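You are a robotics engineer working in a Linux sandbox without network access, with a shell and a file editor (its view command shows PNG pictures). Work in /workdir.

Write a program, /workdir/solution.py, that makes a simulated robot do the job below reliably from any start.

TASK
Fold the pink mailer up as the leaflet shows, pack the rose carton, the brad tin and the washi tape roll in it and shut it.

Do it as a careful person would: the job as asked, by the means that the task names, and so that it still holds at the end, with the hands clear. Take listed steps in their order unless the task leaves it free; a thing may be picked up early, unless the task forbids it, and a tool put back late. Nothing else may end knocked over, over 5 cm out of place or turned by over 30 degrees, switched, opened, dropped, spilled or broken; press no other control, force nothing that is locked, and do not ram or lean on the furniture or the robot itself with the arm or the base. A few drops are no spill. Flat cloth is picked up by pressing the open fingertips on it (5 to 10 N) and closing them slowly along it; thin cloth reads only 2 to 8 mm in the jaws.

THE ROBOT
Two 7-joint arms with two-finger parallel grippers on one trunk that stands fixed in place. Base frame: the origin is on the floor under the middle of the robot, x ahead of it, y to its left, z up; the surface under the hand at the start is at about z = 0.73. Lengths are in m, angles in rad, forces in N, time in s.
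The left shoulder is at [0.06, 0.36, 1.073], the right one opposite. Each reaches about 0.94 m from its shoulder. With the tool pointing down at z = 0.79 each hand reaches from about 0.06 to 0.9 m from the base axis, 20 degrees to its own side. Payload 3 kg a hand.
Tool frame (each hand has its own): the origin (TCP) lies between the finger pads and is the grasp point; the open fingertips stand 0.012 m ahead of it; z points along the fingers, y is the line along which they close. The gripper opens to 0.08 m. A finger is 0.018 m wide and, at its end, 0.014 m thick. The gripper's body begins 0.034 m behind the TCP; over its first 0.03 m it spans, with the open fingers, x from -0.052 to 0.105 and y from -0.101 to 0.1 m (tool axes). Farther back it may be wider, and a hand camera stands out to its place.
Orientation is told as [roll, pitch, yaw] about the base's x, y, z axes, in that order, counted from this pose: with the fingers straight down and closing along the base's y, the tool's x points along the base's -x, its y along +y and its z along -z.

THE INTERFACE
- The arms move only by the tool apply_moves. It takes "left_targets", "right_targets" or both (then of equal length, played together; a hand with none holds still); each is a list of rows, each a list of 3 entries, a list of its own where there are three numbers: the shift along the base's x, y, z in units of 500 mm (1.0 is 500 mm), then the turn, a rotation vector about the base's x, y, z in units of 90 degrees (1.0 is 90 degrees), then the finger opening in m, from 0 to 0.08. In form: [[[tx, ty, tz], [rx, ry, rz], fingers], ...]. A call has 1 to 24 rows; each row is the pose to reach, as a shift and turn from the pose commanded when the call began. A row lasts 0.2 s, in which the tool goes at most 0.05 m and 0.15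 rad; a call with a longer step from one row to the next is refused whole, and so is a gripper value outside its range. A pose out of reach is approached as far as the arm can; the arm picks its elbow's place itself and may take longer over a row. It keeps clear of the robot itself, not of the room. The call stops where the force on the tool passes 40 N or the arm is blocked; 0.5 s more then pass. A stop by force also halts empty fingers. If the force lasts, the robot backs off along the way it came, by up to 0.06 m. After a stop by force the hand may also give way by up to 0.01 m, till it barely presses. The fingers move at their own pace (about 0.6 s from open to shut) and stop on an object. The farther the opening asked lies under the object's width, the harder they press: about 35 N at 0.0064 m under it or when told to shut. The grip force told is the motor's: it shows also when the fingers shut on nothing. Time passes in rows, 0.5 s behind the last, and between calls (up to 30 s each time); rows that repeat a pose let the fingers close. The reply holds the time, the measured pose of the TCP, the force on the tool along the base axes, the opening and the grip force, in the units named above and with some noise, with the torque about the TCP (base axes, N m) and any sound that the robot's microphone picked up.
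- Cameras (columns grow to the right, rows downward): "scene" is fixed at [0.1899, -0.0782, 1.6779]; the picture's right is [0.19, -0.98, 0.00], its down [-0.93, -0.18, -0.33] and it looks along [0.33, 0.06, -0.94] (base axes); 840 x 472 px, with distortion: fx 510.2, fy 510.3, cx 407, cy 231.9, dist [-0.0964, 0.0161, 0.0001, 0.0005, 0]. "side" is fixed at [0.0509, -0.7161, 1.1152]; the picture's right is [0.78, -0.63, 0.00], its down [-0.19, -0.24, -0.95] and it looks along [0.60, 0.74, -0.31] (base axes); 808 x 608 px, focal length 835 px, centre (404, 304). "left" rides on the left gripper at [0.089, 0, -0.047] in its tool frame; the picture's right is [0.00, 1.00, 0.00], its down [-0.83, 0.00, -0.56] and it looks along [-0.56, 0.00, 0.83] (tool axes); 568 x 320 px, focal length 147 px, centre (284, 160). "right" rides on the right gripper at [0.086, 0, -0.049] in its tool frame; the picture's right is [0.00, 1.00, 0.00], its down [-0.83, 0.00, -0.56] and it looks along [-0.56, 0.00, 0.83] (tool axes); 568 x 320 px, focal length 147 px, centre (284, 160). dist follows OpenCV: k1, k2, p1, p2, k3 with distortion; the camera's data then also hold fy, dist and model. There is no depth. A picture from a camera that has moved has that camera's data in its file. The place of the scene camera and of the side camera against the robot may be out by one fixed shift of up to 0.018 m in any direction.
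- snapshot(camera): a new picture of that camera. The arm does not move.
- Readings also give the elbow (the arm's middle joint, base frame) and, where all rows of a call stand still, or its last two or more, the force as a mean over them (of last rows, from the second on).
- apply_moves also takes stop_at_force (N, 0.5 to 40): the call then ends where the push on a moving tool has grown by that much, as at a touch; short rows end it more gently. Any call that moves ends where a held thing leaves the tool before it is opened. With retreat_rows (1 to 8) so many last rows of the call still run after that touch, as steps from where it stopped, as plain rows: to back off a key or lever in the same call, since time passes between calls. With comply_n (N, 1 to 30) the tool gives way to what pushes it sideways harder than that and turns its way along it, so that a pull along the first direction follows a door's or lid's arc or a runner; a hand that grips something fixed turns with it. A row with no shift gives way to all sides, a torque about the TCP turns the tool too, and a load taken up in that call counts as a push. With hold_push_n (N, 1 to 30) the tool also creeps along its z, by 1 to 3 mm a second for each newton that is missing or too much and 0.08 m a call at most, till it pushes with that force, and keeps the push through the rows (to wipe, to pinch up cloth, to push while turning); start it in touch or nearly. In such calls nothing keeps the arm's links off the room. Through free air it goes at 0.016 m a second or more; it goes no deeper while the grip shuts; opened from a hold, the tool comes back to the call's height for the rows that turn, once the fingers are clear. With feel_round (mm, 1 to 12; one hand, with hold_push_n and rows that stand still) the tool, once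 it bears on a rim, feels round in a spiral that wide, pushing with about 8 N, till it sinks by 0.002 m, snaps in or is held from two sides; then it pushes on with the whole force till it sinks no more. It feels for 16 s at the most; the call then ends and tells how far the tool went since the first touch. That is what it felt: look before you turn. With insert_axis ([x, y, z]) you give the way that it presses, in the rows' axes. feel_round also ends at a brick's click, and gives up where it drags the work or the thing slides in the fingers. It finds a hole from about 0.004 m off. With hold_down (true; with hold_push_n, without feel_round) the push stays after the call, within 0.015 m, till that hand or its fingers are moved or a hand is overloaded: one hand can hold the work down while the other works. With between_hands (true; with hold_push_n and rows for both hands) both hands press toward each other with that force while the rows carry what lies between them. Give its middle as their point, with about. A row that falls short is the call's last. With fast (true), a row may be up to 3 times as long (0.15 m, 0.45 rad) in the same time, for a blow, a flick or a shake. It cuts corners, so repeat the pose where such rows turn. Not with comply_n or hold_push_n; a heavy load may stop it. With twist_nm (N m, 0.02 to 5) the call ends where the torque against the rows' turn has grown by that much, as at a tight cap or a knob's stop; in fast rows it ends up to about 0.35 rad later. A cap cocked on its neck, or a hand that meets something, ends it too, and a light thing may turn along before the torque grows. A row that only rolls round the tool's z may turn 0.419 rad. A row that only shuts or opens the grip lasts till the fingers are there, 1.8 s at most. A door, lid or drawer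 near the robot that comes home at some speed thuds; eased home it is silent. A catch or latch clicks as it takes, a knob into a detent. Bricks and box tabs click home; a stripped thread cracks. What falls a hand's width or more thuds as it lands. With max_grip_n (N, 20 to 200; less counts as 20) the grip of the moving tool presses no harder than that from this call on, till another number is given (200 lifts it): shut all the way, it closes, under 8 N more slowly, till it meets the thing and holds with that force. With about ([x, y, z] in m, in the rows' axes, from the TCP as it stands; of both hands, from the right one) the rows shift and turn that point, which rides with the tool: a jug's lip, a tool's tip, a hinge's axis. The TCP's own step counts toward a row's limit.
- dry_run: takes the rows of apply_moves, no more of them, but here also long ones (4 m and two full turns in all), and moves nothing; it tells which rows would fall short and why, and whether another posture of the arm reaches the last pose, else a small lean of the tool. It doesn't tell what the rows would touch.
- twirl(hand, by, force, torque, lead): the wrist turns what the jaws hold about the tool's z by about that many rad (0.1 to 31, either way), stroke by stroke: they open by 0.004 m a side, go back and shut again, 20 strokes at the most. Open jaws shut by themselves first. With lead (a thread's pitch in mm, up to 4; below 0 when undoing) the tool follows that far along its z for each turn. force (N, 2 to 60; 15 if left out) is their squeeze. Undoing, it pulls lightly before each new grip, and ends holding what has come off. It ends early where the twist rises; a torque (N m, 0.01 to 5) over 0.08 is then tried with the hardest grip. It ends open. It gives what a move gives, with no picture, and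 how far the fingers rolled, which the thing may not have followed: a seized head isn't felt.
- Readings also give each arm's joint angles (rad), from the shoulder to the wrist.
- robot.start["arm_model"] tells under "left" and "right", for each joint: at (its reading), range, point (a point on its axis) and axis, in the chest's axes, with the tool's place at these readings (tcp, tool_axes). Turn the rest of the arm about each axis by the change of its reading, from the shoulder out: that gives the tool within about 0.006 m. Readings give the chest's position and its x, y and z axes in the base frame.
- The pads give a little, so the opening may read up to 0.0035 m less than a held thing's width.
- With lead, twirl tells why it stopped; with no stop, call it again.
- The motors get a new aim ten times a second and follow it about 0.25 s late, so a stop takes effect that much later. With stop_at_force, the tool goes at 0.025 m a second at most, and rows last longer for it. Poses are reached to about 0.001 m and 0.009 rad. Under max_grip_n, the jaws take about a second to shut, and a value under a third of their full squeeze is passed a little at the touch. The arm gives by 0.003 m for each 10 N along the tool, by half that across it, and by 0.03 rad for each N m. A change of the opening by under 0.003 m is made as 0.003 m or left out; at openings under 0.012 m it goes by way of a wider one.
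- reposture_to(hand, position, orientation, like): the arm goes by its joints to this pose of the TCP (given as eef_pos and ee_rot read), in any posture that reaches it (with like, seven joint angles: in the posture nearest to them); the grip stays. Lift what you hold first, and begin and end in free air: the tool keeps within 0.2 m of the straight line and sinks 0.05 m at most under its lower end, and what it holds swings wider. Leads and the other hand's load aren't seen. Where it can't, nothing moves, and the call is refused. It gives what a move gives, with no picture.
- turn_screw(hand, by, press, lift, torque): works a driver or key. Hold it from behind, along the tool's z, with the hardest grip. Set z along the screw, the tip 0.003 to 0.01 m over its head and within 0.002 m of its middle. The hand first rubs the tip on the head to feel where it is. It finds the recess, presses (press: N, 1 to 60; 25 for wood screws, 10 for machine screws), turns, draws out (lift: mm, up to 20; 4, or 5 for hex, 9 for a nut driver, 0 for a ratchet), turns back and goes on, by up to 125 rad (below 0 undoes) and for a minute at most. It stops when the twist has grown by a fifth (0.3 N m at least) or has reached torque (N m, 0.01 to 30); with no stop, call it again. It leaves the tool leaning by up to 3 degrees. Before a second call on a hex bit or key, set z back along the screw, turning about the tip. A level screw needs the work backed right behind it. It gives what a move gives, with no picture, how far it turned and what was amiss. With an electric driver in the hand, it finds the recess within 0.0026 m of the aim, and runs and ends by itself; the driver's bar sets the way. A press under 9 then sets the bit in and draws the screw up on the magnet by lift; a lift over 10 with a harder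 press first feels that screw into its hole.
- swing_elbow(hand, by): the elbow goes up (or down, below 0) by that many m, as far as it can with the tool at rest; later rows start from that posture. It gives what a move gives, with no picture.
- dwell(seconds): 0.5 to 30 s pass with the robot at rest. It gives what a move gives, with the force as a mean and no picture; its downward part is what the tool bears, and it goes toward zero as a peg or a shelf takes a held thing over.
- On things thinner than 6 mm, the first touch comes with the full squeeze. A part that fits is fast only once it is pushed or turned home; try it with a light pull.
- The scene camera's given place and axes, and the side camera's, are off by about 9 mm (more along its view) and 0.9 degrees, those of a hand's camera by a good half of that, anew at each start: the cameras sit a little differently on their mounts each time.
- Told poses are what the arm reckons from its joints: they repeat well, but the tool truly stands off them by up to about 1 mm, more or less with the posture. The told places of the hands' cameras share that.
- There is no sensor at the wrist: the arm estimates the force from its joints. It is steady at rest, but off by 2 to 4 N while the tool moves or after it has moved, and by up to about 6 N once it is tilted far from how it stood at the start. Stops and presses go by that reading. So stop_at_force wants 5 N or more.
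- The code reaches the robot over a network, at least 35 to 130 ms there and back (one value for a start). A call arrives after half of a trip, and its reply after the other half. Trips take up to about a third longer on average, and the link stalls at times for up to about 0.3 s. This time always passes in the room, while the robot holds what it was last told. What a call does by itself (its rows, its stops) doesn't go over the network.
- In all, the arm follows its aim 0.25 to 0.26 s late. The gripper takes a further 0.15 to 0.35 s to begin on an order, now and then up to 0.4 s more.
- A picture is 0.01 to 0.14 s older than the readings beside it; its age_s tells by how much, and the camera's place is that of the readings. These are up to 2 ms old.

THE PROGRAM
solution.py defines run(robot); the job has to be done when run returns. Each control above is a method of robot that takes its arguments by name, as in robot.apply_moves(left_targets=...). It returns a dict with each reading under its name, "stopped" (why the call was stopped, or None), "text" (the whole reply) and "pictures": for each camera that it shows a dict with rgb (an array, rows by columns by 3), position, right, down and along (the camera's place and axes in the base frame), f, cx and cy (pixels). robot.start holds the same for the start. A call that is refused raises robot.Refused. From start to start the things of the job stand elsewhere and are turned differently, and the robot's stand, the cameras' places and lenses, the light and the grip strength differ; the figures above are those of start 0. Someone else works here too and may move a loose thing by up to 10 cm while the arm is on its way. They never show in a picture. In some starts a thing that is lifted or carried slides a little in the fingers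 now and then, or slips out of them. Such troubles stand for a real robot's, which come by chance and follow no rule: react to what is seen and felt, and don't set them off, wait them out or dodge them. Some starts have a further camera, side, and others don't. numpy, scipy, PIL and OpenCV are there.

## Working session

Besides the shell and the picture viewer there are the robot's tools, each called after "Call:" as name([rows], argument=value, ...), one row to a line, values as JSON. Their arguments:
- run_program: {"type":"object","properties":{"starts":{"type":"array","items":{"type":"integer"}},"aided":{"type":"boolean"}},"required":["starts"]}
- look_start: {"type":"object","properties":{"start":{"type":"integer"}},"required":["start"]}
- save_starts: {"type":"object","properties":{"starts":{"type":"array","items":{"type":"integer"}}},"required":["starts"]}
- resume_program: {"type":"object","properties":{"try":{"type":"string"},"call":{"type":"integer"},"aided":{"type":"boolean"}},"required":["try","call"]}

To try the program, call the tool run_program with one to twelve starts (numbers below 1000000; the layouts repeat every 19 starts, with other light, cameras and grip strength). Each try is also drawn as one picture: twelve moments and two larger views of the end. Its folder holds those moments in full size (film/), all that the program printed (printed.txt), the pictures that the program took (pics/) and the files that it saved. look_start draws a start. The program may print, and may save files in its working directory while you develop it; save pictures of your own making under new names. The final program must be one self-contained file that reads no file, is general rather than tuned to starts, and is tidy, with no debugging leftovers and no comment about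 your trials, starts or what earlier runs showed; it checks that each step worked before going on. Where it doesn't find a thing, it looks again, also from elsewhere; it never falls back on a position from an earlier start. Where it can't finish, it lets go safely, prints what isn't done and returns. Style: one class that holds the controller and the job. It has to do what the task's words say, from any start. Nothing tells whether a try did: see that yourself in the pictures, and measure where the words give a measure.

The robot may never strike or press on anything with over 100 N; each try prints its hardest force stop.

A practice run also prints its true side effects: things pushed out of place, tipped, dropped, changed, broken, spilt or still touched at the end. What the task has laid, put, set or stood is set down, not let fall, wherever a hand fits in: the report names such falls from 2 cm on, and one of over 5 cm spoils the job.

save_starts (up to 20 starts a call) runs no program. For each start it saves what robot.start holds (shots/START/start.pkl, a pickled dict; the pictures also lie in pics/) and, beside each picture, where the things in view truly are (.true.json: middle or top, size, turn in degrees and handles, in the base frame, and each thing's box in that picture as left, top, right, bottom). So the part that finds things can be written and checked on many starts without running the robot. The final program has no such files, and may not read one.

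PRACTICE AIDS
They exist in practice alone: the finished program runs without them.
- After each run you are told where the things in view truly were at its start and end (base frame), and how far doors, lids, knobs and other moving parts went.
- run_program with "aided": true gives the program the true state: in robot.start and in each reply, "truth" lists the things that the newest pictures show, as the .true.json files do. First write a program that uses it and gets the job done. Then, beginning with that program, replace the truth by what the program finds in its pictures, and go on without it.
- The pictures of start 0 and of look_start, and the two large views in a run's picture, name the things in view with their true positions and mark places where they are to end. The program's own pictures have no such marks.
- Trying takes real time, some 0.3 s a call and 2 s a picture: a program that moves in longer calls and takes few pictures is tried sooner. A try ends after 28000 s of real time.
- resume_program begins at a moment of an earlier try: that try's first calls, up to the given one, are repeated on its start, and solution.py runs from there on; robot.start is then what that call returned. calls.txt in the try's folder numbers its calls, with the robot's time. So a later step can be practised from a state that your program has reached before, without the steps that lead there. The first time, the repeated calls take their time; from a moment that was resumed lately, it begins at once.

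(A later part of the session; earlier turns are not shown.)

```bash
cd /workdir; sed -n 360,785p solution.py
```

```text
        view = {
            'camera': camera, 'rgb': cv2.GaussianBlur(shot['rgb'].astype(np.float32), (0, 0), .7),
            'place': (vec(*shot['position']) - vec(0, 0, TABLE_HEIGHT)) * 1000,
            'axes': np.array([shot['right'], shot['down'], shot['along']], float),
            'focal': vec(shot['f'], shot.get('fy', shot['f'])), 'middle': vec(shot['cx'], shot['cy']) - .5,
            'lens': shot.get('dist'), 'hands': {hand: self.measured(hand) for hand in HANDS},
        }
        view['open'] = self.hand_mask(view)
        rgb = self.balanced(view)
        red, green, blue = np.log(rgb + 8).transpose(2, 0, 1)
        warm, cool = red - green, blue - green
        pink = np.clip((np.minimum(warm, .75 * warm + 2.5 * cool) + .02) / .16, 0, 1) * (cool < .1 + .5 * warm)
        return {**view, 'rgb': rgb, 'warm': warm, 'cool': cool, 'pink': pink, 'rosy': rgb @ np.float32([1, -2.5, 1.5])}

    def balanced(self, view):
        """A picture without its camera's colour cast, which is learnt from the table in that camera's first one."""
        camera, rgb = view['camera'], view['rgb']
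        if camera not in self.gains:
            table, seen, _ = self.from_above(view, 'rgb', (615, -100), (370, 800), 10)
            colour = np.log(table[seen] + 8)
            self.gains[camera] = np.exp(TABLE_TINT - np.median(colour - colour[:, 1:2], 0)).astype(np.float32)
        return np.where(rgb.min(2, keepdims=True) > 240, rgb, (rgb + 8) * self.gains[camera] - 8)

    def camera_pose(self, view, mounts=None):
        correction = (mounts or self.mounts)[view['camera']]
        axes = Rotation.from_rotvec(correction[3:], degrees=True).as_matrix() @ view['axes']
        return view['place'] + correction[:3] @ view['axes'], axes

    def project(self, view, points, mounts=None):
        """The pixels of world points, and their depths."""
        place, axes = self.camera_pose(view, mounts)
        local = (points - place) @ axes.T
        flat = local[..., :2] / np.maximum(local[..., 2:], 1)
        if view['lens'] is not None:
            k1, k2, _, _, k3 = view['lens']
            square = np.minimum((flat ** 2).sum(-1, keepdims=True), 1.5)
            flat = flat * (1 + k1 * square + k2 * square ** 2 + k3 * square ** 3)
        return view['middle'] + view['focal'] * flat, local[..., 2]

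    @staticmethod
    def sample(image, pixels):
        pixels = np.clip(pixels, -1e4, 1e4).astype(np.float32)
        return cv2.remap(image, pixels[..., 0], pixels[..., 1], cv2.INTER_LINEAR)

    def hand_mask(self, view):
        mask = np.ones(view['rgb'].shape[:2], np.float32)
        for hand, (place, axes, opening) in view['hands'].items():
            blocks = [((-34, -105, -100), (34, 105, -31))]
            for sign in (-1, 1):
                blocks += [((-12, sign * (opening / 2 - 3), -12), (12, sign * (opening / 2 + 20), 15)),
                           ((-14, sign * (opening / 2 - 3), -34), (14, sign * (opening / 2 + 30), -8))]
            if hand != view['camera']:
                blocks += [((-58, -55, -330), (55, 55, -56)), ((30, -22, -92), (115, 22, -36))]
            for low, high in blocks:
                points = np.stack(np.meshgrid(*np.linspace(low, high, 5).T), -1).reshape(-1, 3)
                pixels, depth = self.project(view, points @ axes.T + place)
                if (depth > 15).sum() > 2:
                    cv2.fillConvexPoly(mask, cv2.convexHull(pixels[depth > 15].astype(np.int32)), 0)
        return mask

    def from_above(self, view, key, middle, size, cell, height=0.):
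        """One of a picture's maps on a level plane (rows along y, columns along x), and where it is seen."""
        xs, ys = (middle[i] + cell * np.arange(-int(size[i] / 2 / cell), int(size[i] / 2 / cell) + 1) for i in (0, 1))
        grid = np.dstack([*np.meshgrid(xs, ys), np.full((len(ys), len(xs)), height)])
        pixels, depth = self.project(view, grid)
        return self.sample(view[key], pixels), (self.sample(view['open'], pixels) > .99) & (depth > 20), grid

    def vantage(self, hand, middle, apart=125, height=200, turn=0):
        """A pose from which a hand's camera looks in at a place from that hand's side."""
        sign = 1 if hand == 'left' else -1
        heading = rz(sign * (90 + turn))
        place = vec(middle[0], middle[1] + sign * apart, height) + heading @ vec(50, 0, 0)
        return place, heading @ ry(13) @ rz(180) @ DOWN, 80

    # ------------------------------------------------------------------ the mailer's model in pictures

    @staticmethod
    def sample_pattern():
        """A map of the flat blank by panel number, and points along the panels' rims with their outward normals."""
        pattern, rim = np.zeros((600, 600), np.uint8), []
        for number, (_, _, _, outline) in enumerate(PANELS.values()):
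            corners = np.array(outline, float)
            cv2.fillPoly(pattern, [np.round(corners + 300).astype(np.int32)], number + 1)
            way = np.sign(cv2.contourArea(corners.astype(np.float32), True))
            for start, end in zip(corners, np.roll(corners, -1, 0)):
                length = np.linalg.norm(end - start)
                normal, count = way * vec(end[1] - start[1], start[0] - end[0]) / length, int(length / 5) + 1
                rim += [(number, *(start + (end - start) * (i + .5) / count), *normal) for i in range(count)]
        rim = np.array(rim)
        numbers = rim[:, 0].astype(int)
        beyond = np.round(rim[:, 1:3] + 1.4 * rim[:, 3:5] + 300).astype(int)
        names = list(PANELS)
        joined = [other > 0 and (PANELS[names[own]][0] == names[other - 1] or PANELS[names[other - 1]][0] == names[own])
                  for own, other in zip(numbers, pattern[beyond[:, 1], beyond[:, 0]])]
        return pattern, {'panel': numbers, 'point': np.c_[rim[:, 1:3], np.full(len(rim), CARD / 2)],
                         'normal': np.c_[rim[:, 3:5], np.zeros(len(rim))], 'crease': np.array(joined)}

    @staticmethod
    def placed_panels(box, folds):
        frames, heading = panel_frames(folds).values(), rz(box[2])
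        return (np.array([heading @ axes for axes, _ in frames]),
                np.array([heading @ shift for _, shift in frames]) + vec(box[0], box[1], 0))

    def silhouette(self, view, panels, shrink=1):
        numbers = self.rim['panel']
        points = np.einsum('nij,nj->ni', panels[0][numbers], self.rim['point']) + panels[1][numbers]
        pixels, depth = self.project(view, points)
        pixels = (np.clip((pixels + .5) / shrink - .5, -2000, 2000) * 8).astype(np.int32)
        mask = np.zeros([size // shrink for size in view['pink'].shape], np.uint8)
        for number in range(len(PANELS)):
            outline = pixels[(numbers == number) & (depth > 10)]
            if len(outline) > 2:
                cv2.fillPoly(mask, [outline], 1, shift=3)
        return mask

    def search_shape(self, views, loose, stray):
        """Bring the model's silhouette over the pink of the pictures, by trying shifts and fold angles."""
        votes = [cv2.resize((2 * view['pink'] - 1) * view['open'], None, fx=.5, fy=.5, interpolation=cv2.INTER_AREA)
                 for view in views]
        expected = dict(self.folds)

        def score(box, folds):
            panels = self.placed_panels(box, folds)
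            cover = sum(vote[self.silhouette(view, panels, 2) > 0].sum() for view, vote in zip(views, votes))
            return cover - sum(.6 * abs(folds[name] - expected[name]) for name in loose)

        if stray > 32:
            shifts = [vec(x, y, turn) for x in range(-120, 121, 24) for y in range(-120, 121, 24)
                      for turn in range(-45, 46, 15)]
            self.box = self.box + max(shifts, key=lambda shift: score(self.box + shift, self.folds))
        best = score(self.box, self.folds)
        for size in [size for size in (32, 16, 8, 4, 2) if size <= stray] or [0]:
            for _ in range(8 if size else 0):
                trials = [self.box + sign * size * step for step in np.diag([1, 1, .4]) for sign in (-1, 1)]
                scores = [score(box, self.folds) for box in trials]
                if max(scores) <= best:
                    break
                best, self.box = max(scores), trials[int(np.argmax(scores))]
            if size == 8 and 'back' in loose and 'lid' in loose:
                shapes = [{**self.folds, 'back': a, 'lid': b} for a in range(0, 91, 9) for b in range(-54, 91, 9)]
                self.folds = max([self.folds] + shapes, key=lambda folds: score(self.box, folds))
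                best = score(self.box, self.folds)
            for name in loose if size <= 8 else ():
                angles = self.folds[name] + vec(-7, -3, 3, 7)
                if size in (8, 0) or size == stray:
                    angles = np.r_[angles, np.arange(-60 if name == 'lid' else 0, 116, 8)]
                for angle in angles:
                    trial = score(self.box, {**self.folds, name: angle})
                    if trial > best:
                        best, self.folds[name] = trial, angle

    def visible_rim(self, view, panels):
        """The rim points at which a picture should change from pink to something else."""
        numbers, eye = self.rim['panel'], self.camera_pose(view)[0]
        eyes = np.einsum('nji,nj->ni', panels[0], eye - panels[1])
        sight = eyes[numbers] - self.rim['point']
        sight /= np.linalg.norm(sight, axis=1, keepdims=True)
        facing = np.sign(sight[:, 2:]) * vec(0, 0, 1)
        toward = (sight * self.rim['normal']).sum(1, keepdims=True)
        round_fold = self.rim['normal'] * np.abs(sight[:, 2:]) - facing * toward
        round_fold /= np.linalg.norm(round_fold, axis=1, keepdims=True) + 1e-9
        local = self.rim['point'] + CARD / 2 * np.where(self.rim['crease'][:, None], round_fold, facing)

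        def placed(points):
            return np.einsum('nij,nj->ni', panels[0][numbers], points) + panels[1][numbers]

        points = placed(local)
        pixels, depth = self.project(view, points)
        tangent = self.project(view, placed(local + np.cross(vec(0, 0, 1), self.rim['normal'])))[0] - pixels
        outward = self.project(view, placed(local + self.rim['normal']))[0] - pixels
        normal = tangent[:, ::-1] * (1, -1) / (np.linalg.norm(tangent, axis=1, keepdims=True) + 1e-9)
        normal *= np.sign((normal * outward).sum(1, keepdims=True))
        seen = (depth > 25) & (np.abs(sight[:, 2]) > .12)
        for offset in (-4, 4):
            seen &= self.sample(view['open'], (pixels + offset * normal)[None])[0] > .99
        for number, (axes, shift, own_eye) in enumerate(zip(*panels, eyes)):
            ray = (points - shift) @ axes - own_eye
            share = (CARD / 2 - own_eye[2]) / np.where(np.abs(ray[:, 2]) < 1e-6, 1e-6, ray[:, 2])
            cells = np.clip(own_eye[:2] + share[:, None] * ray[:, :2] + 300.5, 0, 599).astype(int)
            seen &= ~((numbers != number) & (share > 0) & ((1 - share) * depth > 2.5)
                      & (self.pattern[cells[:, 1], cells[:, 0]] == number + 1))
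        mask = self.silhouette(view, panels)
        outline = self.sample(mask, (pixels + 3 * normal)[None])[0] == 0
        cut_face = ~self.rim['crease'] & (toward[:, 0] * CARD * view['focal'][0] > 1.2 * depth)
        keep = np.flatnonzero(seen & (outline | cut_face))
        return {'index': keep, 'local': local[keep], 'pixel': pixels[keep], 'normal': normal[keep],
                'weight': np.where(outline[keep], 1, .4)}

    def match_rim(self, view, panels, reach):
        """The visible rim points, each with the nearby place where the pink of the picture ends."""
        rim = self.visible_rim(view, panels)
        if not len(rim['index']):
            return None
        steps = np.arange(-reach - 2, reach + 2.1, .5)
        lines = rim['pixel'][:, None] + steps[:, None] * rim['normal'][:, None]
        along = rim['normal'][:, None, ::-1] * (1, -1)
        pink, rosy = (np.mean([self.sample(view[key], lines + i * along) for i in (-1, 0, 1)], 0)
                      for key in ('pink', 'rosy'))
        drop = pink[:, :-8] - np.minimum(pink[:, 8:], pink[:, 6:-2])
        slope = rosy[:, 2:-6] - rosy[:, 6:-2]
        merit = np.clip(drop - .3, 0, .5) * np.clip(slope, 0, None) * np.exp(-.5 * (steps[4:-4] / reach) ** 2)
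        best, each = np.clip(merit.argmax(1), 1, merit.shape[1] - 2), np.arange(len(merit))
        before, peak, after = (slope[each, best + i] for i in (-1, 0, 1))
        fine = np.clip((after - before) / np.maximum(2 * (2 * peak - before - after), 1e-3), -1.5, 1.5)
        rim['found'] = rim['pixel'] + (steps[4:-4][best] + .5 * fine - GLOW)[:, None] * rim['normal']
        rim['matched'] = merit[each, best] > .5
        return rim

    def fit_model(self, views, slack, cameras=(), reaches=(8, 5, 3, 2, 2)):
        """Fit the mailer's place, the folds named in slack and these cameras' mounts to the edges in pictures.

        Tells what share of the model's outline the hands' cameras found."""
        names = list(slack)

        def unpack(values):
            mounts = dict(zip(cameras, values[3 + len(names):].reshape(-1, 6)))
            return values[:3], {**self.folds, **dict(zip(names, values[3:]))}, {**self.mounts, **mounts}

        def misses(values):
            box, folds, mounts = unpack(values)
            axes, shifts = self.placed_panels(box, folds)
            parts = []
            for view, rim in matches:
                numbers = self.rim['panel'][rim['index']]
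                points = np.einsum('nij,nj->ni', axes[numbers], rim['local']) + shifts[numbers]
                parts.append(((self.project(view, points, mounts)[0] - rim['found']) * rim['normal']).sum(1))
            return np.concatenate(parts)

        values = np.concatenate([self.box, [self.folds[name] for name in names], *(self.mounts[c] for c in cameras)])
        prior = np.r_[values[:3 + len(names)], np.zeros(6 * len(cameras))]
        spread = np.r_[5, 5, 3, list(slack.values()), [6, 6, 6, .7, .7, .7] * len(cameras)]
        for reach in reaches:
            panels = self.placed_panels(self.box, self.folds)
            matches = [(view, rim) for view in views for rim in [self.match_rim(view, panels, reach)] if rim]
            if not matches:
                return 0.
            weight, matched = (np.concatenate([rim[key] for _, rim in matches]) for key in ('weight', 'matched'))
            near = np.concatenate([np.full(len(rim['index']), view['camera'] in HANDS) for view, rim in matches])
            miss = misses(values)
            jacobian = np.array([(misses(values + .05 * unit) - miss) / .05 for unit in np.eye(len(values))]).T
            change = np.zeros(len(values))
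            for cut in reach * vec(1.5, 1, .8, .7):
                trust = np.where(near, .5, 1) * weight * matched
                trust *= np.clip(1 - ((miss + jacobian @ change) / cut) ** 2, 0, 1) ** 2
                change = -np.linalg.solve((jacobian.T * trust) @ jacobian + np.diag(spread ** -2.),
                                          (jacobian.T * trust) @ miss + (values - prior) / spread ** 2)
            values = values + change
            self.box, self.folds, self.mounts = unpack(values)
        return (weight * near) @ (matched & (np.abs(miss + jacobian @ change) < 1.2)) / max(weight @ near, 1)

    def look(self, *loose, stray=8):
        """Measure the mailer with all cameras. The folds named may be far from what is expected.

        The search goes by the hands' cameras, and for the wings, which these see face on, by the scene camera too."""
        views = [self.picture(camera) for camera in CAMERAS]
        searched = views if set(WINGS) & set(loose) else views[:2]
        box, folds, fits = self.box, self.folds, []
        for reach in (stray, 32, 120):
            self.box, self.folds = box.copy(), dict(folds)
            self.search_shape(searched, loose, reach)
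            fits.append((self.fit_model(views, self.slack(loose)) - .05 * len(fits), self.box, self.folds))
            if fits[-1][0] > .68:
                break
        match, self.box, self.folds = max(fits, key=lambda fit: fit[0])
        if match < (.3 if self.holder else .43):
            self.box, self.folds = box, folds
            raise RuntimeError('the mailer is not seen as expected')

    def slack(self, loose):
        """How far each fold may be off: little while it is still flat or is locked in the box."""
        return {name: 10 if name in loose else 1 if self.fixed(name) or abs(angle) < 3 else 4
                for name, angle in self.folds.items()}

    def fixed(self, name):
        """Whether a latched side holds this fold square."""
        return any(name in ('front', 'back') or name.startswith(SIDES[side]) and 'wing' not in name
                   for side in self.locked)

    def note_latch(self, side):
        self.locked.add(side)
        self.folds.update({name: 90 for name in self.folds if self.fixed(name)}, front=89, back=88)

    # ------------------------------------------------------------------ finding the blank and the free table

    def footprint(self, yaw, cell):
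        half = int(290 / cell)
        mask = np.zeros((2 * half + 1, 2 * half + 1), np.float32)
        for _, _, _, outline in PANELS.values():
            corners = np.array(outline) @ rz(yaw)[:2, :2].T / cell + half
            cv2.fillPoly(mask, [np.round(corners).astype(np.int32)], 1)
        return mask

    def match_blank(self, views):
        """The place of the flat blank in these pictures, or None."""
        layers = [self.from_above(view, 'pink', (550, -50), (900, 1400), 8, CARD) for view in views]
        pink, grid = np.max([layer * seen for layer, seen, _ in layers], 0), layers[0][2]
        best, box = .55, None
        for yaw in range(-270, 90, 5):
            shape = self.footprint(yaw, 8)
            kernel = (2 * shape - cv2.dilate(shape, np.ones((7, 7)))) / shape.sum()
            _, score, _, (column, row) = cv2.minMaxLoc(cv2.filter2D(pink, -1, kernel, borderType=cv2.BORDER_CONSTANT))
            if score > best:
                best, box = score, vec(*grid[row, column, :2], yaw)
        return box

    def find_blank(self):
        """Find the flat blank, and learn from pictures of it how the hands' cameras truly sit."""
        self.move({hand: [(vec(480, -300 * side, 300), DOWN, 80)] for side, hand in SIDES.items()})
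        for middle in ((470, -130), (430, -250), (500, 0), (470, -130)):
            for hand in HANDS:
                self.swing_to(hand, self.vantage(hand, middle, 170, 300), 40)
            views = [self.picture(camera) for camera in CAMERAS]
            self.box = self.match_blank(views)
            if self.box is None:
                continue
            middle = self.world((vec(0, 45, 0), DOWN, 0))[0]
            middle[0] = np.clip(middle[0], 450, 540)
            for turn in (65, 0, -65):
                self.move({hand: [self.vantage(hand, middle, 130, 220, turn)] for hand in HANDS})
                views += [self.picture(hand) for hand in HANDS]
            self.mounts = {camera: np.zeros(6) for camera in CAMERAS}
            self.search_shape(views[3:], (), 16)
            if self.fit_model(views, {}, CAMERAS, (12, 8, 8, 5, 3, 2, 2)) > .75:
                self.map_table(views)
                return
        raise RuntimeError('the flat mailer was not found')

    def map_table(self, views):
        """Mark what is not bare table, by the vote of several pictures, and find the board with the things on it."""
        against, total, green = 0, 0, 0
        for view in views:
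            warm, seen, grid = self.from_above(view, 'warm', (550, -100), (800, 1500), 5)
            cool, light = (self.from_above(view, key, (550, -100), (800, 1500), 5)[0] for key in ('cool', 'rgb'))
            local = np.clip((grid - vec(*self.box[:2], 0)) @ rz(self.box[2]) + 300, 0, 599).astype(int)
            blank, around = (cv2.dilate(self.pattern, np.ones((size, size)))[local[..., 1], local[..., 0]] > 0
                             for size in (25, 70))
            table, light = around & ~blank & seen, light.sum(2)
            if table.sum() < 100:
                continue
            warm, cool = warm - np.median(warm[table]), cool - np.median(cool[table])
            other = (np.hypot(warm, cool) > .16) | (light < .35 * np.median(light[table]))
            against, total, green = against + (other & seen & ~blank), total + seen, green + (seen & (warm < -.2))
        self.obstacles = cv2.medianBlur((against > .55 * total).astype(np.uint8), 3), grid
        count, _, stats, middles = cv2.connectedComponentsWithStats((green > .5 * total).astype(np.uint8))
        if count > 1:
            self.board = grid[0, 0, :2] + 5 * middles[1 + stats[1:, cv2.CC_STAT_AREA].argmax()]

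    def free_spot(self, wish, near, far, left, right, nearest=440):
        """The place closest to the wish that has so much bare table before, behind, left and right of it."""
        blocked, grid = self.obstacles
        kernel = np.ones(((left + right) // 5 + 1, (near + far) // 5 + 1), np.float32)
        crowding = cv2.filter2D(blocked.astype(np.float32), -1, kernel, anchor=(near // 5, right // 5))
        offset = grid[..., :2] - wish
        cost = 4 * crowding + np.hypot(2 * offset[..., 0], offset[..., 1]) + 30 * np.maximum(offset[..., 0], 0)
        cost[(np.abs(grid[..., 1] - self.box[1]) > 300) | (grid[..., 0] < nearest)] = np.inf
        return grid[np.unravel_index(cost.argmin(), cost.shape)][:2]

    # ------------------------------------------------------------------ finding the three things

    def thing_scores(self, view, middle, size, height):
        """For each thing and heading, a map of how well its top fits the picture on a level plane."""
        rgb, seen, grid = self.from_above(view, 'rgb', middle, (size, size), CELL, height)
        colour = np.log(rgb + 8)
        warm, cool = colour[..., 0] - colour[..., 1], colour[..., 2] - colour[..., 1]
        slopes = [cv2.Sobel(cv2.GaussianBlur(colour, (0, 0), .7), -1, *order) / 8 for order in ((1, 0), (0, 1))]
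        inside = cv2.erode(seen.astype(np.uint8), np.ones((5, 5)))
        x, y = np.meshgrid(*[CELL * np.arange(-25, 26)] * 2)
        radius, bearing = np.hypot(x, y), np.degrees(np.arctan2(y, x))

        def edges(heading):
            across, along = (np.linalg.norm(slopes[0] * cos(angle) + slopes[1] * sin(angle), axis=2)
                             for angle in (heading, heading + 90))
            return inside * across / (across + along + .05)

        def mean_under(image, shape):
            return cv2.filter2D(image.astype(np.float32), -1, (shape / shape.sum()).astype(np.float32),
                                borderType=cv2.BORDER_CONSTANT)

        def all_of(parts):
            return np.exp(np.mean(np.log(np.clip(parts, .02, None)), 0))

        def line(distance):
            return np.exp(-.5 * distance ** 2)

        ring = all_of([mean_under(edges(heading), line(radius - 22) * (np.abs(wrap(bearing - heading)) < 15))
                       for heading in range(0, 360, 30)])
        purple = seen & (warm + cool > .2) & (np.minimum(warm, cool) > .02)
        pale = seen & (warm + cool < .2) & (np.abs(warm) < .17) & (cool > -.3)
        scores = {'washi tape roll': [(0, ring * mean_under(purple, line(radius - 19.5)))], 'rose carton': [],
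                  'brad tin': [(0, ring * mean_under(pale, np.abs(radius - 18) < 1.5))]}
        for yaw in range(0, 180, 5):
            along, across = x * cos(yaw) + y * sin(yaw), y * cos(yaw) - x * sin(yaw)
            pairs = (edges(yaw), along, 27, across, 10), (edges(yaw + 90), across, 20, along, 13)
            outline = [mean_under(image, line(out - way * reach) * (np.abs(beside - part * length) < .9 * length))
                       for image, out, reach, beside, length in pairs for way in (-1, 1) for part in (-1, 1)]
            border = (np.abs(along) < 24) & (np.abs(across) < 17) & ((np.abs(along) > 20) | (np.abs(across) > 13))
            scores['rose carton'].append((yaw, all_of(outline) * mean_under(pale, border)))
        return scores, grid

    def spot_things(self, middle, size):
        """Note the place, heading and footing of each thing that the left hand's camera shows around a place.

        The room that the hand will need there is marked as taken."""
        view, top = self.picture('left'), 20.5
        scores, grid = self.thing_scores(view, middle, size, CARD + top)
        green = self.from_above(view, 'warm', middle, (size, size), CELL, BOARD)[0] < -.12
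        eye, free = self.camera_pose(view)[0], np.ones(green.shape)
        boxed = np.linalg.norm(grid[..., :2] - self.box[:2], axis=2) < 80
        for name, least in (('washi tape roll', .5), ('rose carton', .5), ('brad tin', .42)):
            allowed = free * boxed if name in self.packed else free
            yaw, score = max(scores[name], key=lambda pair: (pair[1] * allowed).max())
            score = score * allowed
            if score.max() > least:
                distance = np.linalg.norm(grid - grid[np.unravel_index(score.argmax(), score.shape)], axis=2)
                peak = np.clip(score - .85 * score.max(), 0, None) * (distance < 4)
                place = np.tensordot(peak, grid, 2) / peak.sum()
                floor = CARD if self.inside(place) else BOARD * (green[np.abs(distance - 34) < 4].mean() > .3)
                place = eye + (place - eye) * (eye[2] - floor - top) / (eye[2] - place[2])
                self.things[name] = vec(*place[:2], yaw, floor)
                free = free * (distance > 34)
                if not self.inside(place):
                    blocked, table = self.obstacles
                    blocked[np.all(np.abs(table[..., :2] - place[:2] + (45, 0)) < (75, 25), 2)] = 1

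    # ------------------------------------------------------------------ moves that several steps share
```

```bash
cd /workdir; sed -n 785,1210p solution.py
```

```text
    def stand_back(self, *hands):
        """Take free hands up and out to where their cameras see the whole mailer."""
        low = {hand: self.aim[hand] for hand in hands if self.aim[hand][0][2] < 160}
        if low:
            self.move({hand: [shifted(pose, x=max(380 - pose[0][0], 0), z=165 - pose[0][2])]
                       for hand, pose in low.items()}, leeway=100)
        for hand in hands:
            self.swing_to(hand, self.vantage(hand, (max(self.box[0], 400), self.box[1])), 40)

    def pin_down(self, hand, pose, newtons, side=1):
        """Set the fingertips down at a pose and press."""
        self.anchor, unloaded = hand, self.force(hand)[2]
        self.go(hand, settling(pose, newtons / 10), side, step=30)
        if not self.press_down(hand, unloaded + newtons, 10):
            raise RuntimeError('the fingertips found nothing to press on')

    def feel_table(self, poses):
        """Touch down at world poses beside the blank. Tells for each hand how much higher than reckoned it lands."""
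        self.move({hand: settling(pose, 1.2) for hand, pose in poses.items()}, step=30)
        heights = {hand: self.measured(hand)[0][2] - pose[0][2] for hand, pose in poses.items()}
        if max(heights.values()) > 2.4:
            raise RuntimeError('a fingertip came down on something')
        return {hand: max(height, .2) for hand, height in heights.items()}

    def meet_edge(self, hand, pose, way):
        """Creep along the table against the card's edge, expected at a pose, and correct the box's place by it."""
        way = rz(self.box[2]) @ way
        goal = self.world(pose)
        self.move({hand: [shifted(goal, *(-distance * way)) for distance in (7, 5, 4)]}, step=2)
        if not self.creep(hand, .5 * way, 5 - self.force(hand) @ way, 24):
            raise RuntimeError('the finger did not meet the edge of the card')
        self.box[:2] += (self.aim[hand][0] - goal[0])[:2]

    def let_up(self, hand):
        if self.pressing == hand:
            self.pressing = None
            self.relax(hand)
        self.lift(hand, 18, step=4)

    def pinch(self, hand, pose, side=1):
        """Close the jaws on card in steps, and make sure that it is between them."""
        self.go(hand, jaws(pose, *np.arange(pose[2] - 13, 5, -13), 0, 0, 0), side)
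        if not 1.5 < self.measured(hand)[2] < 6:
            raise RuntimeError('the jaws did not close on the card')

    @staticmethod
    def front_grip(angle, opening=0):
        """The grip near the front wall's end that leaves the box's right side free."""
        return on_panel('front', {'front': angle}, (-55, -94.5, CARD / 2)), rx(90 - angle) @ ry(-28) @ DOWN, opening

    def move_holder(self, poses, **options):
        self.move({SIDES[-self.holder]: [self.world(pose, self.holder, self.grip_box) for pose in poses]}, **options)

    def lean_front(self, angle):
        self.move_holder([self.front_grip(a) for a in sweep(self.grip_angle, angle, 4)])
        self.folds['front'] = self.grip_angle = angle

    def hold_front(self, side):
        """Take the front wall with the hand that does not work on this side."""
        hand = SIDES[-side]
        if self.holder == side and self.measured(hand)[2] > 1.5:
            return
        if self.holder:
            self.stand_back(self.release_front())
        above = drawn_back(self.front_grip(min(self.folds['front'], 77), 40), 70)
        self.swing_to(hand, self.world(shifted(above, z=20), side), 55)
        self.look('front')
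        entry, grip = self.front_grip(min(self.folds['front'], 78), 40), self.front_grip(self.folds['front'], 40)
        self.go(hand, [drawn_back(entry, 70), entry, grip], side, step=25)
        self.pinch(hand, grip, side)
        self.holder, self.anchor, self.grip_box, self.grip_angle = side, hand, self.box.copy(), self.folds['front']

    def release_front(self):
        """Let go of the front wall where it will rest, and tell which hand is free now."""
        if not self.locked:
            self.lean_front(80)
        grip = self.front_grip(self.grip_angle, 30)
        self.move_holder([grip] * 3 + [shifted(grip, y=-15, z=55), (vec(-130, -30, 190), DOWN, 30)], step=30)
        hand, self.holder = SIDES[-self.holder], None
        return hand

    def carry(self, spot, yaw=-90):
        """Slide the mailer by its front wall to a spot, the free hand keeping it in view.

        Its left flap swings out wide in a turn, so it goes to the left only once it is turned."""
        start, held, grip = self.box.copy(), self.grip_box.copy(), self.front_grip(self.grip_angle)
        hand, worker = SIDES[-self.holder], SIDES[self.holder]
        way = vec(*(spot - start[:2]), wrap(yaw - start[2]))
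        if np.abs(way).max() > 4:
            paths, turning = {hand: [], worker: []}, vec(way[0], min(way[1], 0), way[2])
            shares = sweep(0, 1, 1 / max(np.hypot(*turning[:2]) / 25, abs(way[2]) / 5, 1))
            for shift in [share * turning for share in shares] + [way]:
                self.box = start + shift
                self.grip_box = self.box + rz(shift[2]) @ (held - start)
                paths[hand].append(self.world(grip, self.holder, self.grip_box))
                paths[worker].append(self.vantage(worker, self.box))
            self.move(paths, step=25)
        self.move_holder([shifted(grip, z=-3)], step=2)
        self.look()
        if self.measured(hand)[2] < 1.5:
            raise RuntimeError('the front wall slipped out of the jaws')

    def put_back(self, spot, side):
        """Bring the mailer to a spot and heading, and leave it free there."""
        self.things = {}
        self.hold_front(side)
        self.carry(spot[:2], spot[2])
        self.stand_back(self.release_front())

    def present(self, side, angle, room):
        """Hold the mailer, its front wall at this angle, where a hand has so much room beside this side."""
        self.hold_front(side)
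        self.lean_front(angle)
        other = 215 if self.folds[f'{SIDES[-side]} outer'] < 30 else 200
        left, right = (other, room) if side > 0 else (room, other)
        self.carry(self.free_spot((495, -60), 75, 110, left, right, nearest=490))

    # ------------------------------------------------------------------ folding

    def blank_spot(self, wall):
        """Where the blank has room for raising this wall: for both walls, if the table has such a place."""
        left, right = (190, 270) if wall == 'front' else (130, 375)
        spot = self.free_spot(self.free_spot((485, -60), 95, 230, 190, 375), 95, 230, left, right)
        return vec(*spot, self.box[2] + wrap(-150 - self.box[2]) - 30)

    def lies_at(self, spot, *within):
        return bool(np.all(np.abs(self.box - spot) < within))

    def turn_blank(self):
        """Set a fingertip of each hand in a corner of the blank and slide it round, till its lid lies to the right."""
        def in_corner(side, gap, height, share=0):
            point = 134 + gap, ends[side] * (63 + gap), table[hands[side]] + height
            box = self.box + share * (goal - self.box)
            return self.world(touching(point, rz(180) @ DOWN, (0, 0, 12), 0), side, box)

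        def drive(*stops, **options):
            self.move({hand: [in_corner(side, *stop) for stop in stops] for side, hand in hands.items()}, **options)

        way = self.blank_spot('front') - self.box
        way /= np.ceil(max(abs(way[2]), 1) / 80)
        goal = self.box + way
        halfway = goal[2] - way[2] / 2
        hands = {side: SIDES[side if sin(halfway) < 0 else -side] for side in SIDES}
        ends = {side: -np.sign((way @ rz(halfway))[1] + side * 134 * np.radians(way[2])) for side in SIDES}
        table = dict.fromkeys(HANDS, 0)
        self.stand_back(*HANDS)
        drive((9, 75), leeway=60)
        self.look()
        table = self.feel_table({hand: in_corner(side, 9, 0) for side, hand in hands.items()})
        drive((9, 1.3), (4, 1.3), *[(1.5, 1.3, share) for share in [0] + sweep(0, 1, .05)], step=9, turn_step=4)
        drive((5, 5, 1), (7, 30, 1), step=20)
        self.box = goal
        self.stand_back(*HANDS)
        self.look(stray=32)

    def raise_front(self):
        """Lift the front wall's edge by friction, get a finger behind it and bend it well past upright."""
        def by_edge(out, up):
            return touching((45, -51.5 - out, up), rx(-1) @ rz(180) @ DOWN, (0, -29, 12), 30)

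        def by_face(out, up, tilt=0):
            return touching((35, -51.5 - out, up), rx(tilt) @ rz(90) @ DOWN, (-9, 0, 12), 30)

        def pushing(angle):
            tilt = interp(angle, (25, 60, 90, 140), (0, 15, 22, 22))
            return by_face(*chain_end([52.5], [angle], tilt, interp(angle, (15, 65, 140), (9, 10, 7))), tilt)

        def hold():
            return touching((-15, 29, CARD), rx(-17) @ rz(-90) @ DOWN, (8, 0, 11.5), 80)

        self.swing_to('left', self.world(by_edge(90, 130)), 35)
        self.swing_to('right', self.world(shifted(hold(), y=30, z=120)))
        self.look('front')
        self.pin_down('right', hold(), 20)
        if self.folds['front'] < 12:
            self.go('left', [by_edge(70, 120)])
            low = self.feel_table({'left': self.world(by_edge(59, 0))})['left'] + .3
            self.meet_edge('left', by_edge(51, low), vec(0, 1, 0))
            arc = [by_edge(*chain_end([interp(a, (5, 20), (51, 50))], [a], 0)) for a in sweep(0, 52, 3)]
            self.go('left', arc + [by_edge(48, 47), by_edge(70, 50)])
        self.go('left', [by_face(75, 50), by_face(62, 20)])
        self.go('left', [by_face(58, 5), pushing(15)], step=4)
        angles = sweep(15, 153, 4) + [153] * 3 + sweep(153, 60, 8)
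        self.go('left', [pushing(angle) for angle in angles] + [by_face(50, 130)])
        self.let_up('right')
        self.folds.update({'front': 77, 'left front ear': -10, 'right front ear': -10})
        self.stand_back(*HANDS)
        self.look('front')

    def prop_lid(self):
        """Lift the lid's far end by friction, then push it on till the back wall stays a little up."""
        def by_edge(out, up):
            return touching((20, 51.5 + out, up), DOWN, (0, -14, 12), 0)

        def by_face(out, up, tilt=0):
            point = 20, 51.5 + out, max(up, 2.5 + 18 * sin(tilt))
            return touching(point, rx(-tilt) @ rz(-90) @ DOWN, (-9, 0, 12), 20)

        def propping(angle):
            bend = interp(angle - self.folds['back'], (0, 20, 70), (0, 14, 38))
            shape = angle, self.folds['lid'] + bend, self.folds['tuck'] + bend / 4
            tilt = interp(chain_end(LID_CHAIN, shape)[1], (16, 34, 60), (0, 20, 28))
            return by_face(*chain_end(LID_CHAIN, shape, tilt, 25), tilt)

        def measure(*loose):
            self.swing_to('right', self.vantage('right', self.world((vec(0, 70, 0), DOWN, 0))[0]))
            self.look(*loose)

        def end_is_down():
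            return on_panel('tuck', self.folds, (0, 250, 0))[2] < 9

        if end_is_down():
            self.swing_to('right', self.world(by_edge(205, 170)))
            low = self.feel_table({'right': self.world(by_edge(205, 0))})['right'] + .3
            self.meet_edge('right', by_edge(196.6, low), vec(0, -1, 0))
            self.go('right', [by_edge(*chain_end(LID_CHAIN, (a, 1.15 * a, .35 * a), 0, 0, interp(a, (10, 22), (2, 5))))
                              for a in sweep(0, 12, 1) + sweep(12, 22, 2) + sweep(22, 5, 3)])
            self.go('right', [by_edge(215, 35), by_edge(215, 150)], step=20)
            felt, self.folds['lid'] = self.box.copy(), 12
            measure('lid')
            if end_is_down():
                raise RuntimeError('the end of the lid did not come up')
            if self.lies_at(felt, 7, 7, 3):
                self.box = felt
        first = self.folds['back']
        self.swing_to('right', self.world(shifted(propping(first), y=25, z=120)))
        self.go('right', [shifted(propping(first), y=14, z=20)], step=30)
        self.go('right', [shifted(propping(first), y=12), propping(first)], step=4)
        self.go('right', [propping(angle) for angle in sweep(first, first + 12, 1) + sweep(first + 12, 65, 1.5)])
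        self.go('right', [by_face(40, 182, 28), by_face(110, 190, 28)], step=30)
        self.folds.update(back=31, lid=18)
        measure('back', 'lid')

    def raise_back(self):
        """Prop the lid up, take it by a wing and bend the back wall well past upright."""
        def by_wing(back, lid, opening=0, taut=0):
            axes, shift = panel_frames({'back': back, 'lid': lid})['lid']
            return axes @ vec(-93, 170 + taut, CARD / 2) + shift, axes @ rz(35) @ rx(90) @ rz(180), opening

        def hauling(angle):
            trailing = interp(angle, (back, max(back + 1, 70), 90, 145), (lid + 3, min(lid, 10), -10, -100))
            return by_wing(angle, trailing, 0, interp(angle, (45, 65, 100, 125), (0, 3.5, 3.5, 0)))

        def wing_is_low():
            return by_wing(self.folds['back'], self.folds['lid'])[0][2] < 65

        hold = touching((25, -27, CARD), rx(17) @ rz(90) @ DOWN, (8, 0, 11.5), 80)
        if not self.lies_at(self.blank_spot('back'), 35, 20, 20):
            self.put_back(self.blank_spot('back'), 1)
        self.swing_to('left', self.world(shifted(hold, y=-30, z=130)))
        self.look()
        self.pin_down('left', hold, 19)
        for _ in range(2):
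            if wing_is_low():
                self.prop_lid()
        if wing_is_low():
            raise RuntimeError('the lid did not stay up')
        back, lid = self.folds['back'], self.folds['lid']
        self.swing_to('right', self.world(shifted(drawn_back(by_wing(back, lid + 8, 80), 90), z=20)))
        self.go('right', [drawn_back(by_wing(back, lid + 5, 80), 50), by_wing(back, lid + 3, 80)], step=20)
        self.pinch('right', by_wing(back, lid + 3, 80))
        self.go('right', [hauling(a) for a in sweep(back, 145, 3) + [145] * 2]
                + [by_wing(145, a) for a in sweep(-100, -70, 6)])
        self.let_up('left')
        self.go('left', [shifted(hold, y=-10, z=45), shifted(hold, y=-130, z=110)])
        self.go('right', [by_wing(a, -70) for a in sweep(145, 164, 3) + [164] * 3])
        self.go('right', [by_wing(a, interp(a, (83, 164), (-40, -70))) for a in sweep(164, 83, 5)])
        self.go('right', jaws(by_wing(83, -40), 50, 50, 50) + [drawn_back(by_wing(83, -40, 50), 90)])
        self.folds.update({'back': 79, 'lid': -46, 'left back ear': -14, 'right back ear': -14})
        self.lift('right', 50)
        self.stand_back(*HANDS)
        self.look('back', 'lid')

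    def fold_ears(self, side):
        """Sweep this side's two ears in, well past square."""
        def bearing(axes, normal, half, reach):
            facing = np.clip(4 * normal @ axes, -1, 1)
            return 9 * facing[0], half + reach * facing[1], 12

        def at_back(angle, gap=0):
            wall = interp(angle, (-20, 20, 90, 160), (self.folds['back'], 87, 86, 84))
            frame, shift = panel_frames({'back': wall, 'right back ear': angle})['right back ear']
            spot = vec(interp(angle, (0, 60), (116, 114)), interp(angle, (45, 110), (77.5, 70)), -gap)
            opening = interp(angle, (15, 45, 90), (60, 36, 24))
            axes = (ry(interp(angle, (45, 110), (0, 12))) @ rz(interp(angle, (15, 75, 135), (0, -75, -85)))
                    @ ry(interp(angle, (0, 30, 75, 110, 150), (30, 28, 12, 10, 16))) @ rz(180) @ DOWN)
            return touching(frame @ spot + shift, axes, bearing(axes, frame[:, 2], -opening / 2 - 7, 7), opening)

        def at_front(angle, gap=0):
            frame, shift = panel_frames({'front': 88, 'right front ear': angle})['right front ear']
            axes = ry(interp(angle, (90, 160), (15, 22))) @ rz(100) @ DOWN
            return touching(frame @ vec(113, -77.5, -gap) + shift, axes, bearing(axes, frame[:, 2], 0, 14), 0)

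        hand = SIDES[side]
        self.present(side, 88, 290)
        behind = at_back(-20, 12)
        self.swing_to(hand, self.world(shifted(behind, x=50, z=100), side), 40)
        self.go(hand, [shifted(behind, x=50, z=21), behind, at_back(-20)], side, step=15)
        self.go(hand, [at_back(angle) for angle in sweep(-20, 170, 6) + [170] * 3 + sweep(170, 75, 10)], side)
        self.go(hand, [shifted(at_back(75, 6), z=70), shifted(at_front(-20, 6), z=70), at_front(-20, 6)], side, step=25)
        self.go(hand, [at_front(angle) for angle in sweep(-20, 171, 6) + [171] * 3 + sweep(171, 75, 10)], side)
        self.folds.update({f'{hand} front ear': 86, f'{hand} back ear': 86, 'back': 88 if self.locked else 76})
        self.swept.add(side)
        self.stand_back(hand)
        self.look(f'{hand} front ear', f'{hand} back ear', 'back')

    def raise_side(self, side):
        """Tip the mailer a little, slip a slanting pad under this side and push its outer wall upright."""
        def ramp(x, z):
            return touching((x, -20, z), ry(42) @ rz(90) @ DOWN, (0, -40, 12), 80)

        def pushing(angle):
            shape = angle, interp(angle, (7, 35), (8, 22)), 0
            out, up = chain_end(SIDE_CHAIN, shape, 42, interp(angle, (20, 50), (10, 16)))
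            return ramp(83.2 + out, up)

        hand = SIDES[side]
        self.present(side, 88, 285 if side < 0 else 345)
        self.swing_to(hand, self.world(ramp(215, 110), side), 35)
        grip, pivot = self.front_grip(88), vec(-83.2, 0, 0)
        self.move_holder([(pivot + ry(-7) @ (grip[0] - pivot), ry(-7) @ grip[1], 0)], turn_step=1.7)
        self.go(hand, [ramp(212, 40)], side, step=30)
        self.go(hand, [ramp(208, 18), ramp(185, 18)], side, step=8)
        self.move_holder([grip, shifted(grip, z=-4)], step=3, turn_step=1.7)
        self.go(hand, [pushing(angle) for angle in sweep(7, 91, 4) + [80, 65, 50, 40]], side)
        self.go(hand, [shifted(pushing(40), x=50), shifted(pushing(40), x=105, z=10)], side)
        self.move_holder([grip])
        self.folds[f'{hand} outer'] = 44
        self.swept.discard(side)
        self.stand_back(hand)
        self.look(f'{hand} outer', f'{hand} top')

    def square_walls(self, side):
        """Press the fingertips on the corners of the far ears and draw both walls upright by them."""
        def corner(angle):
            return 51.5 + 51 * cos(angle) - 22 * sin(angle), CARD / 2 + 51 * sin(angle) + 22 * cos(angle)

        def drawing(share, down):
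            front, back = (corner(interp(share, (0, .65), (min(self.folds[name], 84), 90)))
                           for name in ('front', 'back'))
            point = interp(share, (0, .25), (-81, -78)), (back[0] - front[0]) / 2, (front[1] + back[1]) / 2 - down
            opening = min(80, front[0] + back[0] - 7) - max(0, share - .65) * 36
            return touching(point, ry(-20) @ DOWN, (0, 0, 12), opening)

        hand = self.release_front()
        self.swing_to(hand, self.world(drawing(0, -80), side))
        self.look('front', 'back', stray=0)
        self.pin_down(hand, drawing(0, 0), 18, side)
        down = self.world(drawing(0, 0), side)[0][2] - self.aim[hand][0][2]
        self.go(hand, [drawing(share, down) for share in sweep(0, 1, .07)], side)
        self.bear_down(hand, self.measured(hand)[2] + 7.5)

    def roll_side_in(self, side):
        """Roll this side's inner wall over the ears, between the two fingers, till its tab sits in the floor."""
        def straddling(x, z, tilt, opening, reach=0):
            return touching((x, -15, z), ry(tilt) @ rz(90) @ DOWN, (0, opening / 2 + reach, 12), opening)

        def lifting(angle, gap=0):
            bend, tilt = interp(angle, (25, 45, 80, 90), (10, 14, 50, 82)), interp(angle, (25, 60), (22, 36))
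            out, up = chain_end(SIDE_CHAIN, (angle, .75 * bend, .25 * bend), tilt, 10)
            return straddling(83.2 + out + gap, up, tilt, interp(angle, (25, 60), (20, 52)), 14)

        def tucking(heading):
            clearing = np.degrees(np.arccos(np.clip(
                (54 * cos(270 - heading) + 1.5 * sin(270 - heading) - 51.6) / 6.8, -1, 1)))
            top = min(interp(heading, (180, 228), (66, 98)), clearing)
            out, up = chain_end((53, 6.8, 39), (90, top, heading - 90 - top))
            tilt = interp(heading, (180, 215, 248), (36, 18, 0))
            return straddling(83.2 + out, up, tilt, (1.5 - out) / cos(tilt))

        def seat():
            """Squeeze the tab up to its slot, then press with the palm. Jaws that kept gripping would bear the push."""
            self.move({hand: jaws(self.aim[hand], 5.5, 5.5, 5.5, 9.5, 9.5, 9.5)})
            for _ in range(20):
                push = self.force(hand)[2] - unloaded
                if push > (14 if self.clicked else 17):
                    break
                self.lift(hand, -2 if push < 8 else -1)

        hand, first = SIDES[side], not self.locked
        again = self.folds[f'{hand} top'] + self.folds[f'{hand} inner'] > 60
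        self.present(side, 88, 285 if side < 0 else 345)
        if again:
            if first:
                self.square_walls(side)
            self.swing_to(hand, self.world(shifted(tucking(176), x=60, z=100), side), 35)
            self.go(hand, [shifted(tucking(176), x=x, z=z) for x, z in ((55, 10), (30, 10), (10, 6))], side, step=15)
        else:
            self.swing_to(hand, self.world(shifted(lifting(30, 20), z=60), side), 35)
            self.go(hand, [lifting(30, 20)] + [lifting(angle) for angle in [30] + sweep(30, 90, 4.5)], side)
        self.go(hand, [tucking(heading) for heading in (176, 178, 180, 180)], side, step=10)
        if first and not again:
            self.folds.update({f'{hand} outer': 91, f'{hand} top': 68, f'{hand} inner': 20,
                               f'{hand} front ear': 95, f'{hand} back ear': 95})
            self.square_walls(side)
        unloaded, self.clicked = self.force(hand)[2], False
        self.folds.update({f'{hand} outer': 50, f'{hand} top': 52, f'{hand} inner': 45})
        self.go(hand, [tucking(heading) for heading in sweep(180, 248, 4) + sweep(248, 270, 2) + [270] * 2], side)
        seat()
        for _ in range(2):
            if not self.clicked:
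                self.go(hand, [tucking(270)], side, step=3)
                if first:
                    self.bear_down(self.pressing, self.aim[self.pressing][2] + 3.2)
                seat()
        self.lift(hand, 9, step=3)
        self.move({hand: jaws(self.aim[hand], 22, 30, 30 if self.clicked else 55)})
        if self.clicked:
            self.lift(hand, -4, step=2)
            self.press_down(hand, unloaded + 12, 7)
        self.lift(hand, 60, step=20)
        if first:
            self.let_up(SIDES[-side])
            self.stand_back(SIDES[-side])
        else:
            self.move_holder([self.front_grip(self.grip_angle)])
        if not self.clicked:
            raise RuntimeError('the tab did not click home')
        self.note_latch(side)
        self.stand_back(hand)
        self.look('lid')

    # ------------------------------------------------------------------ packing

    def in_box(self, place):
```

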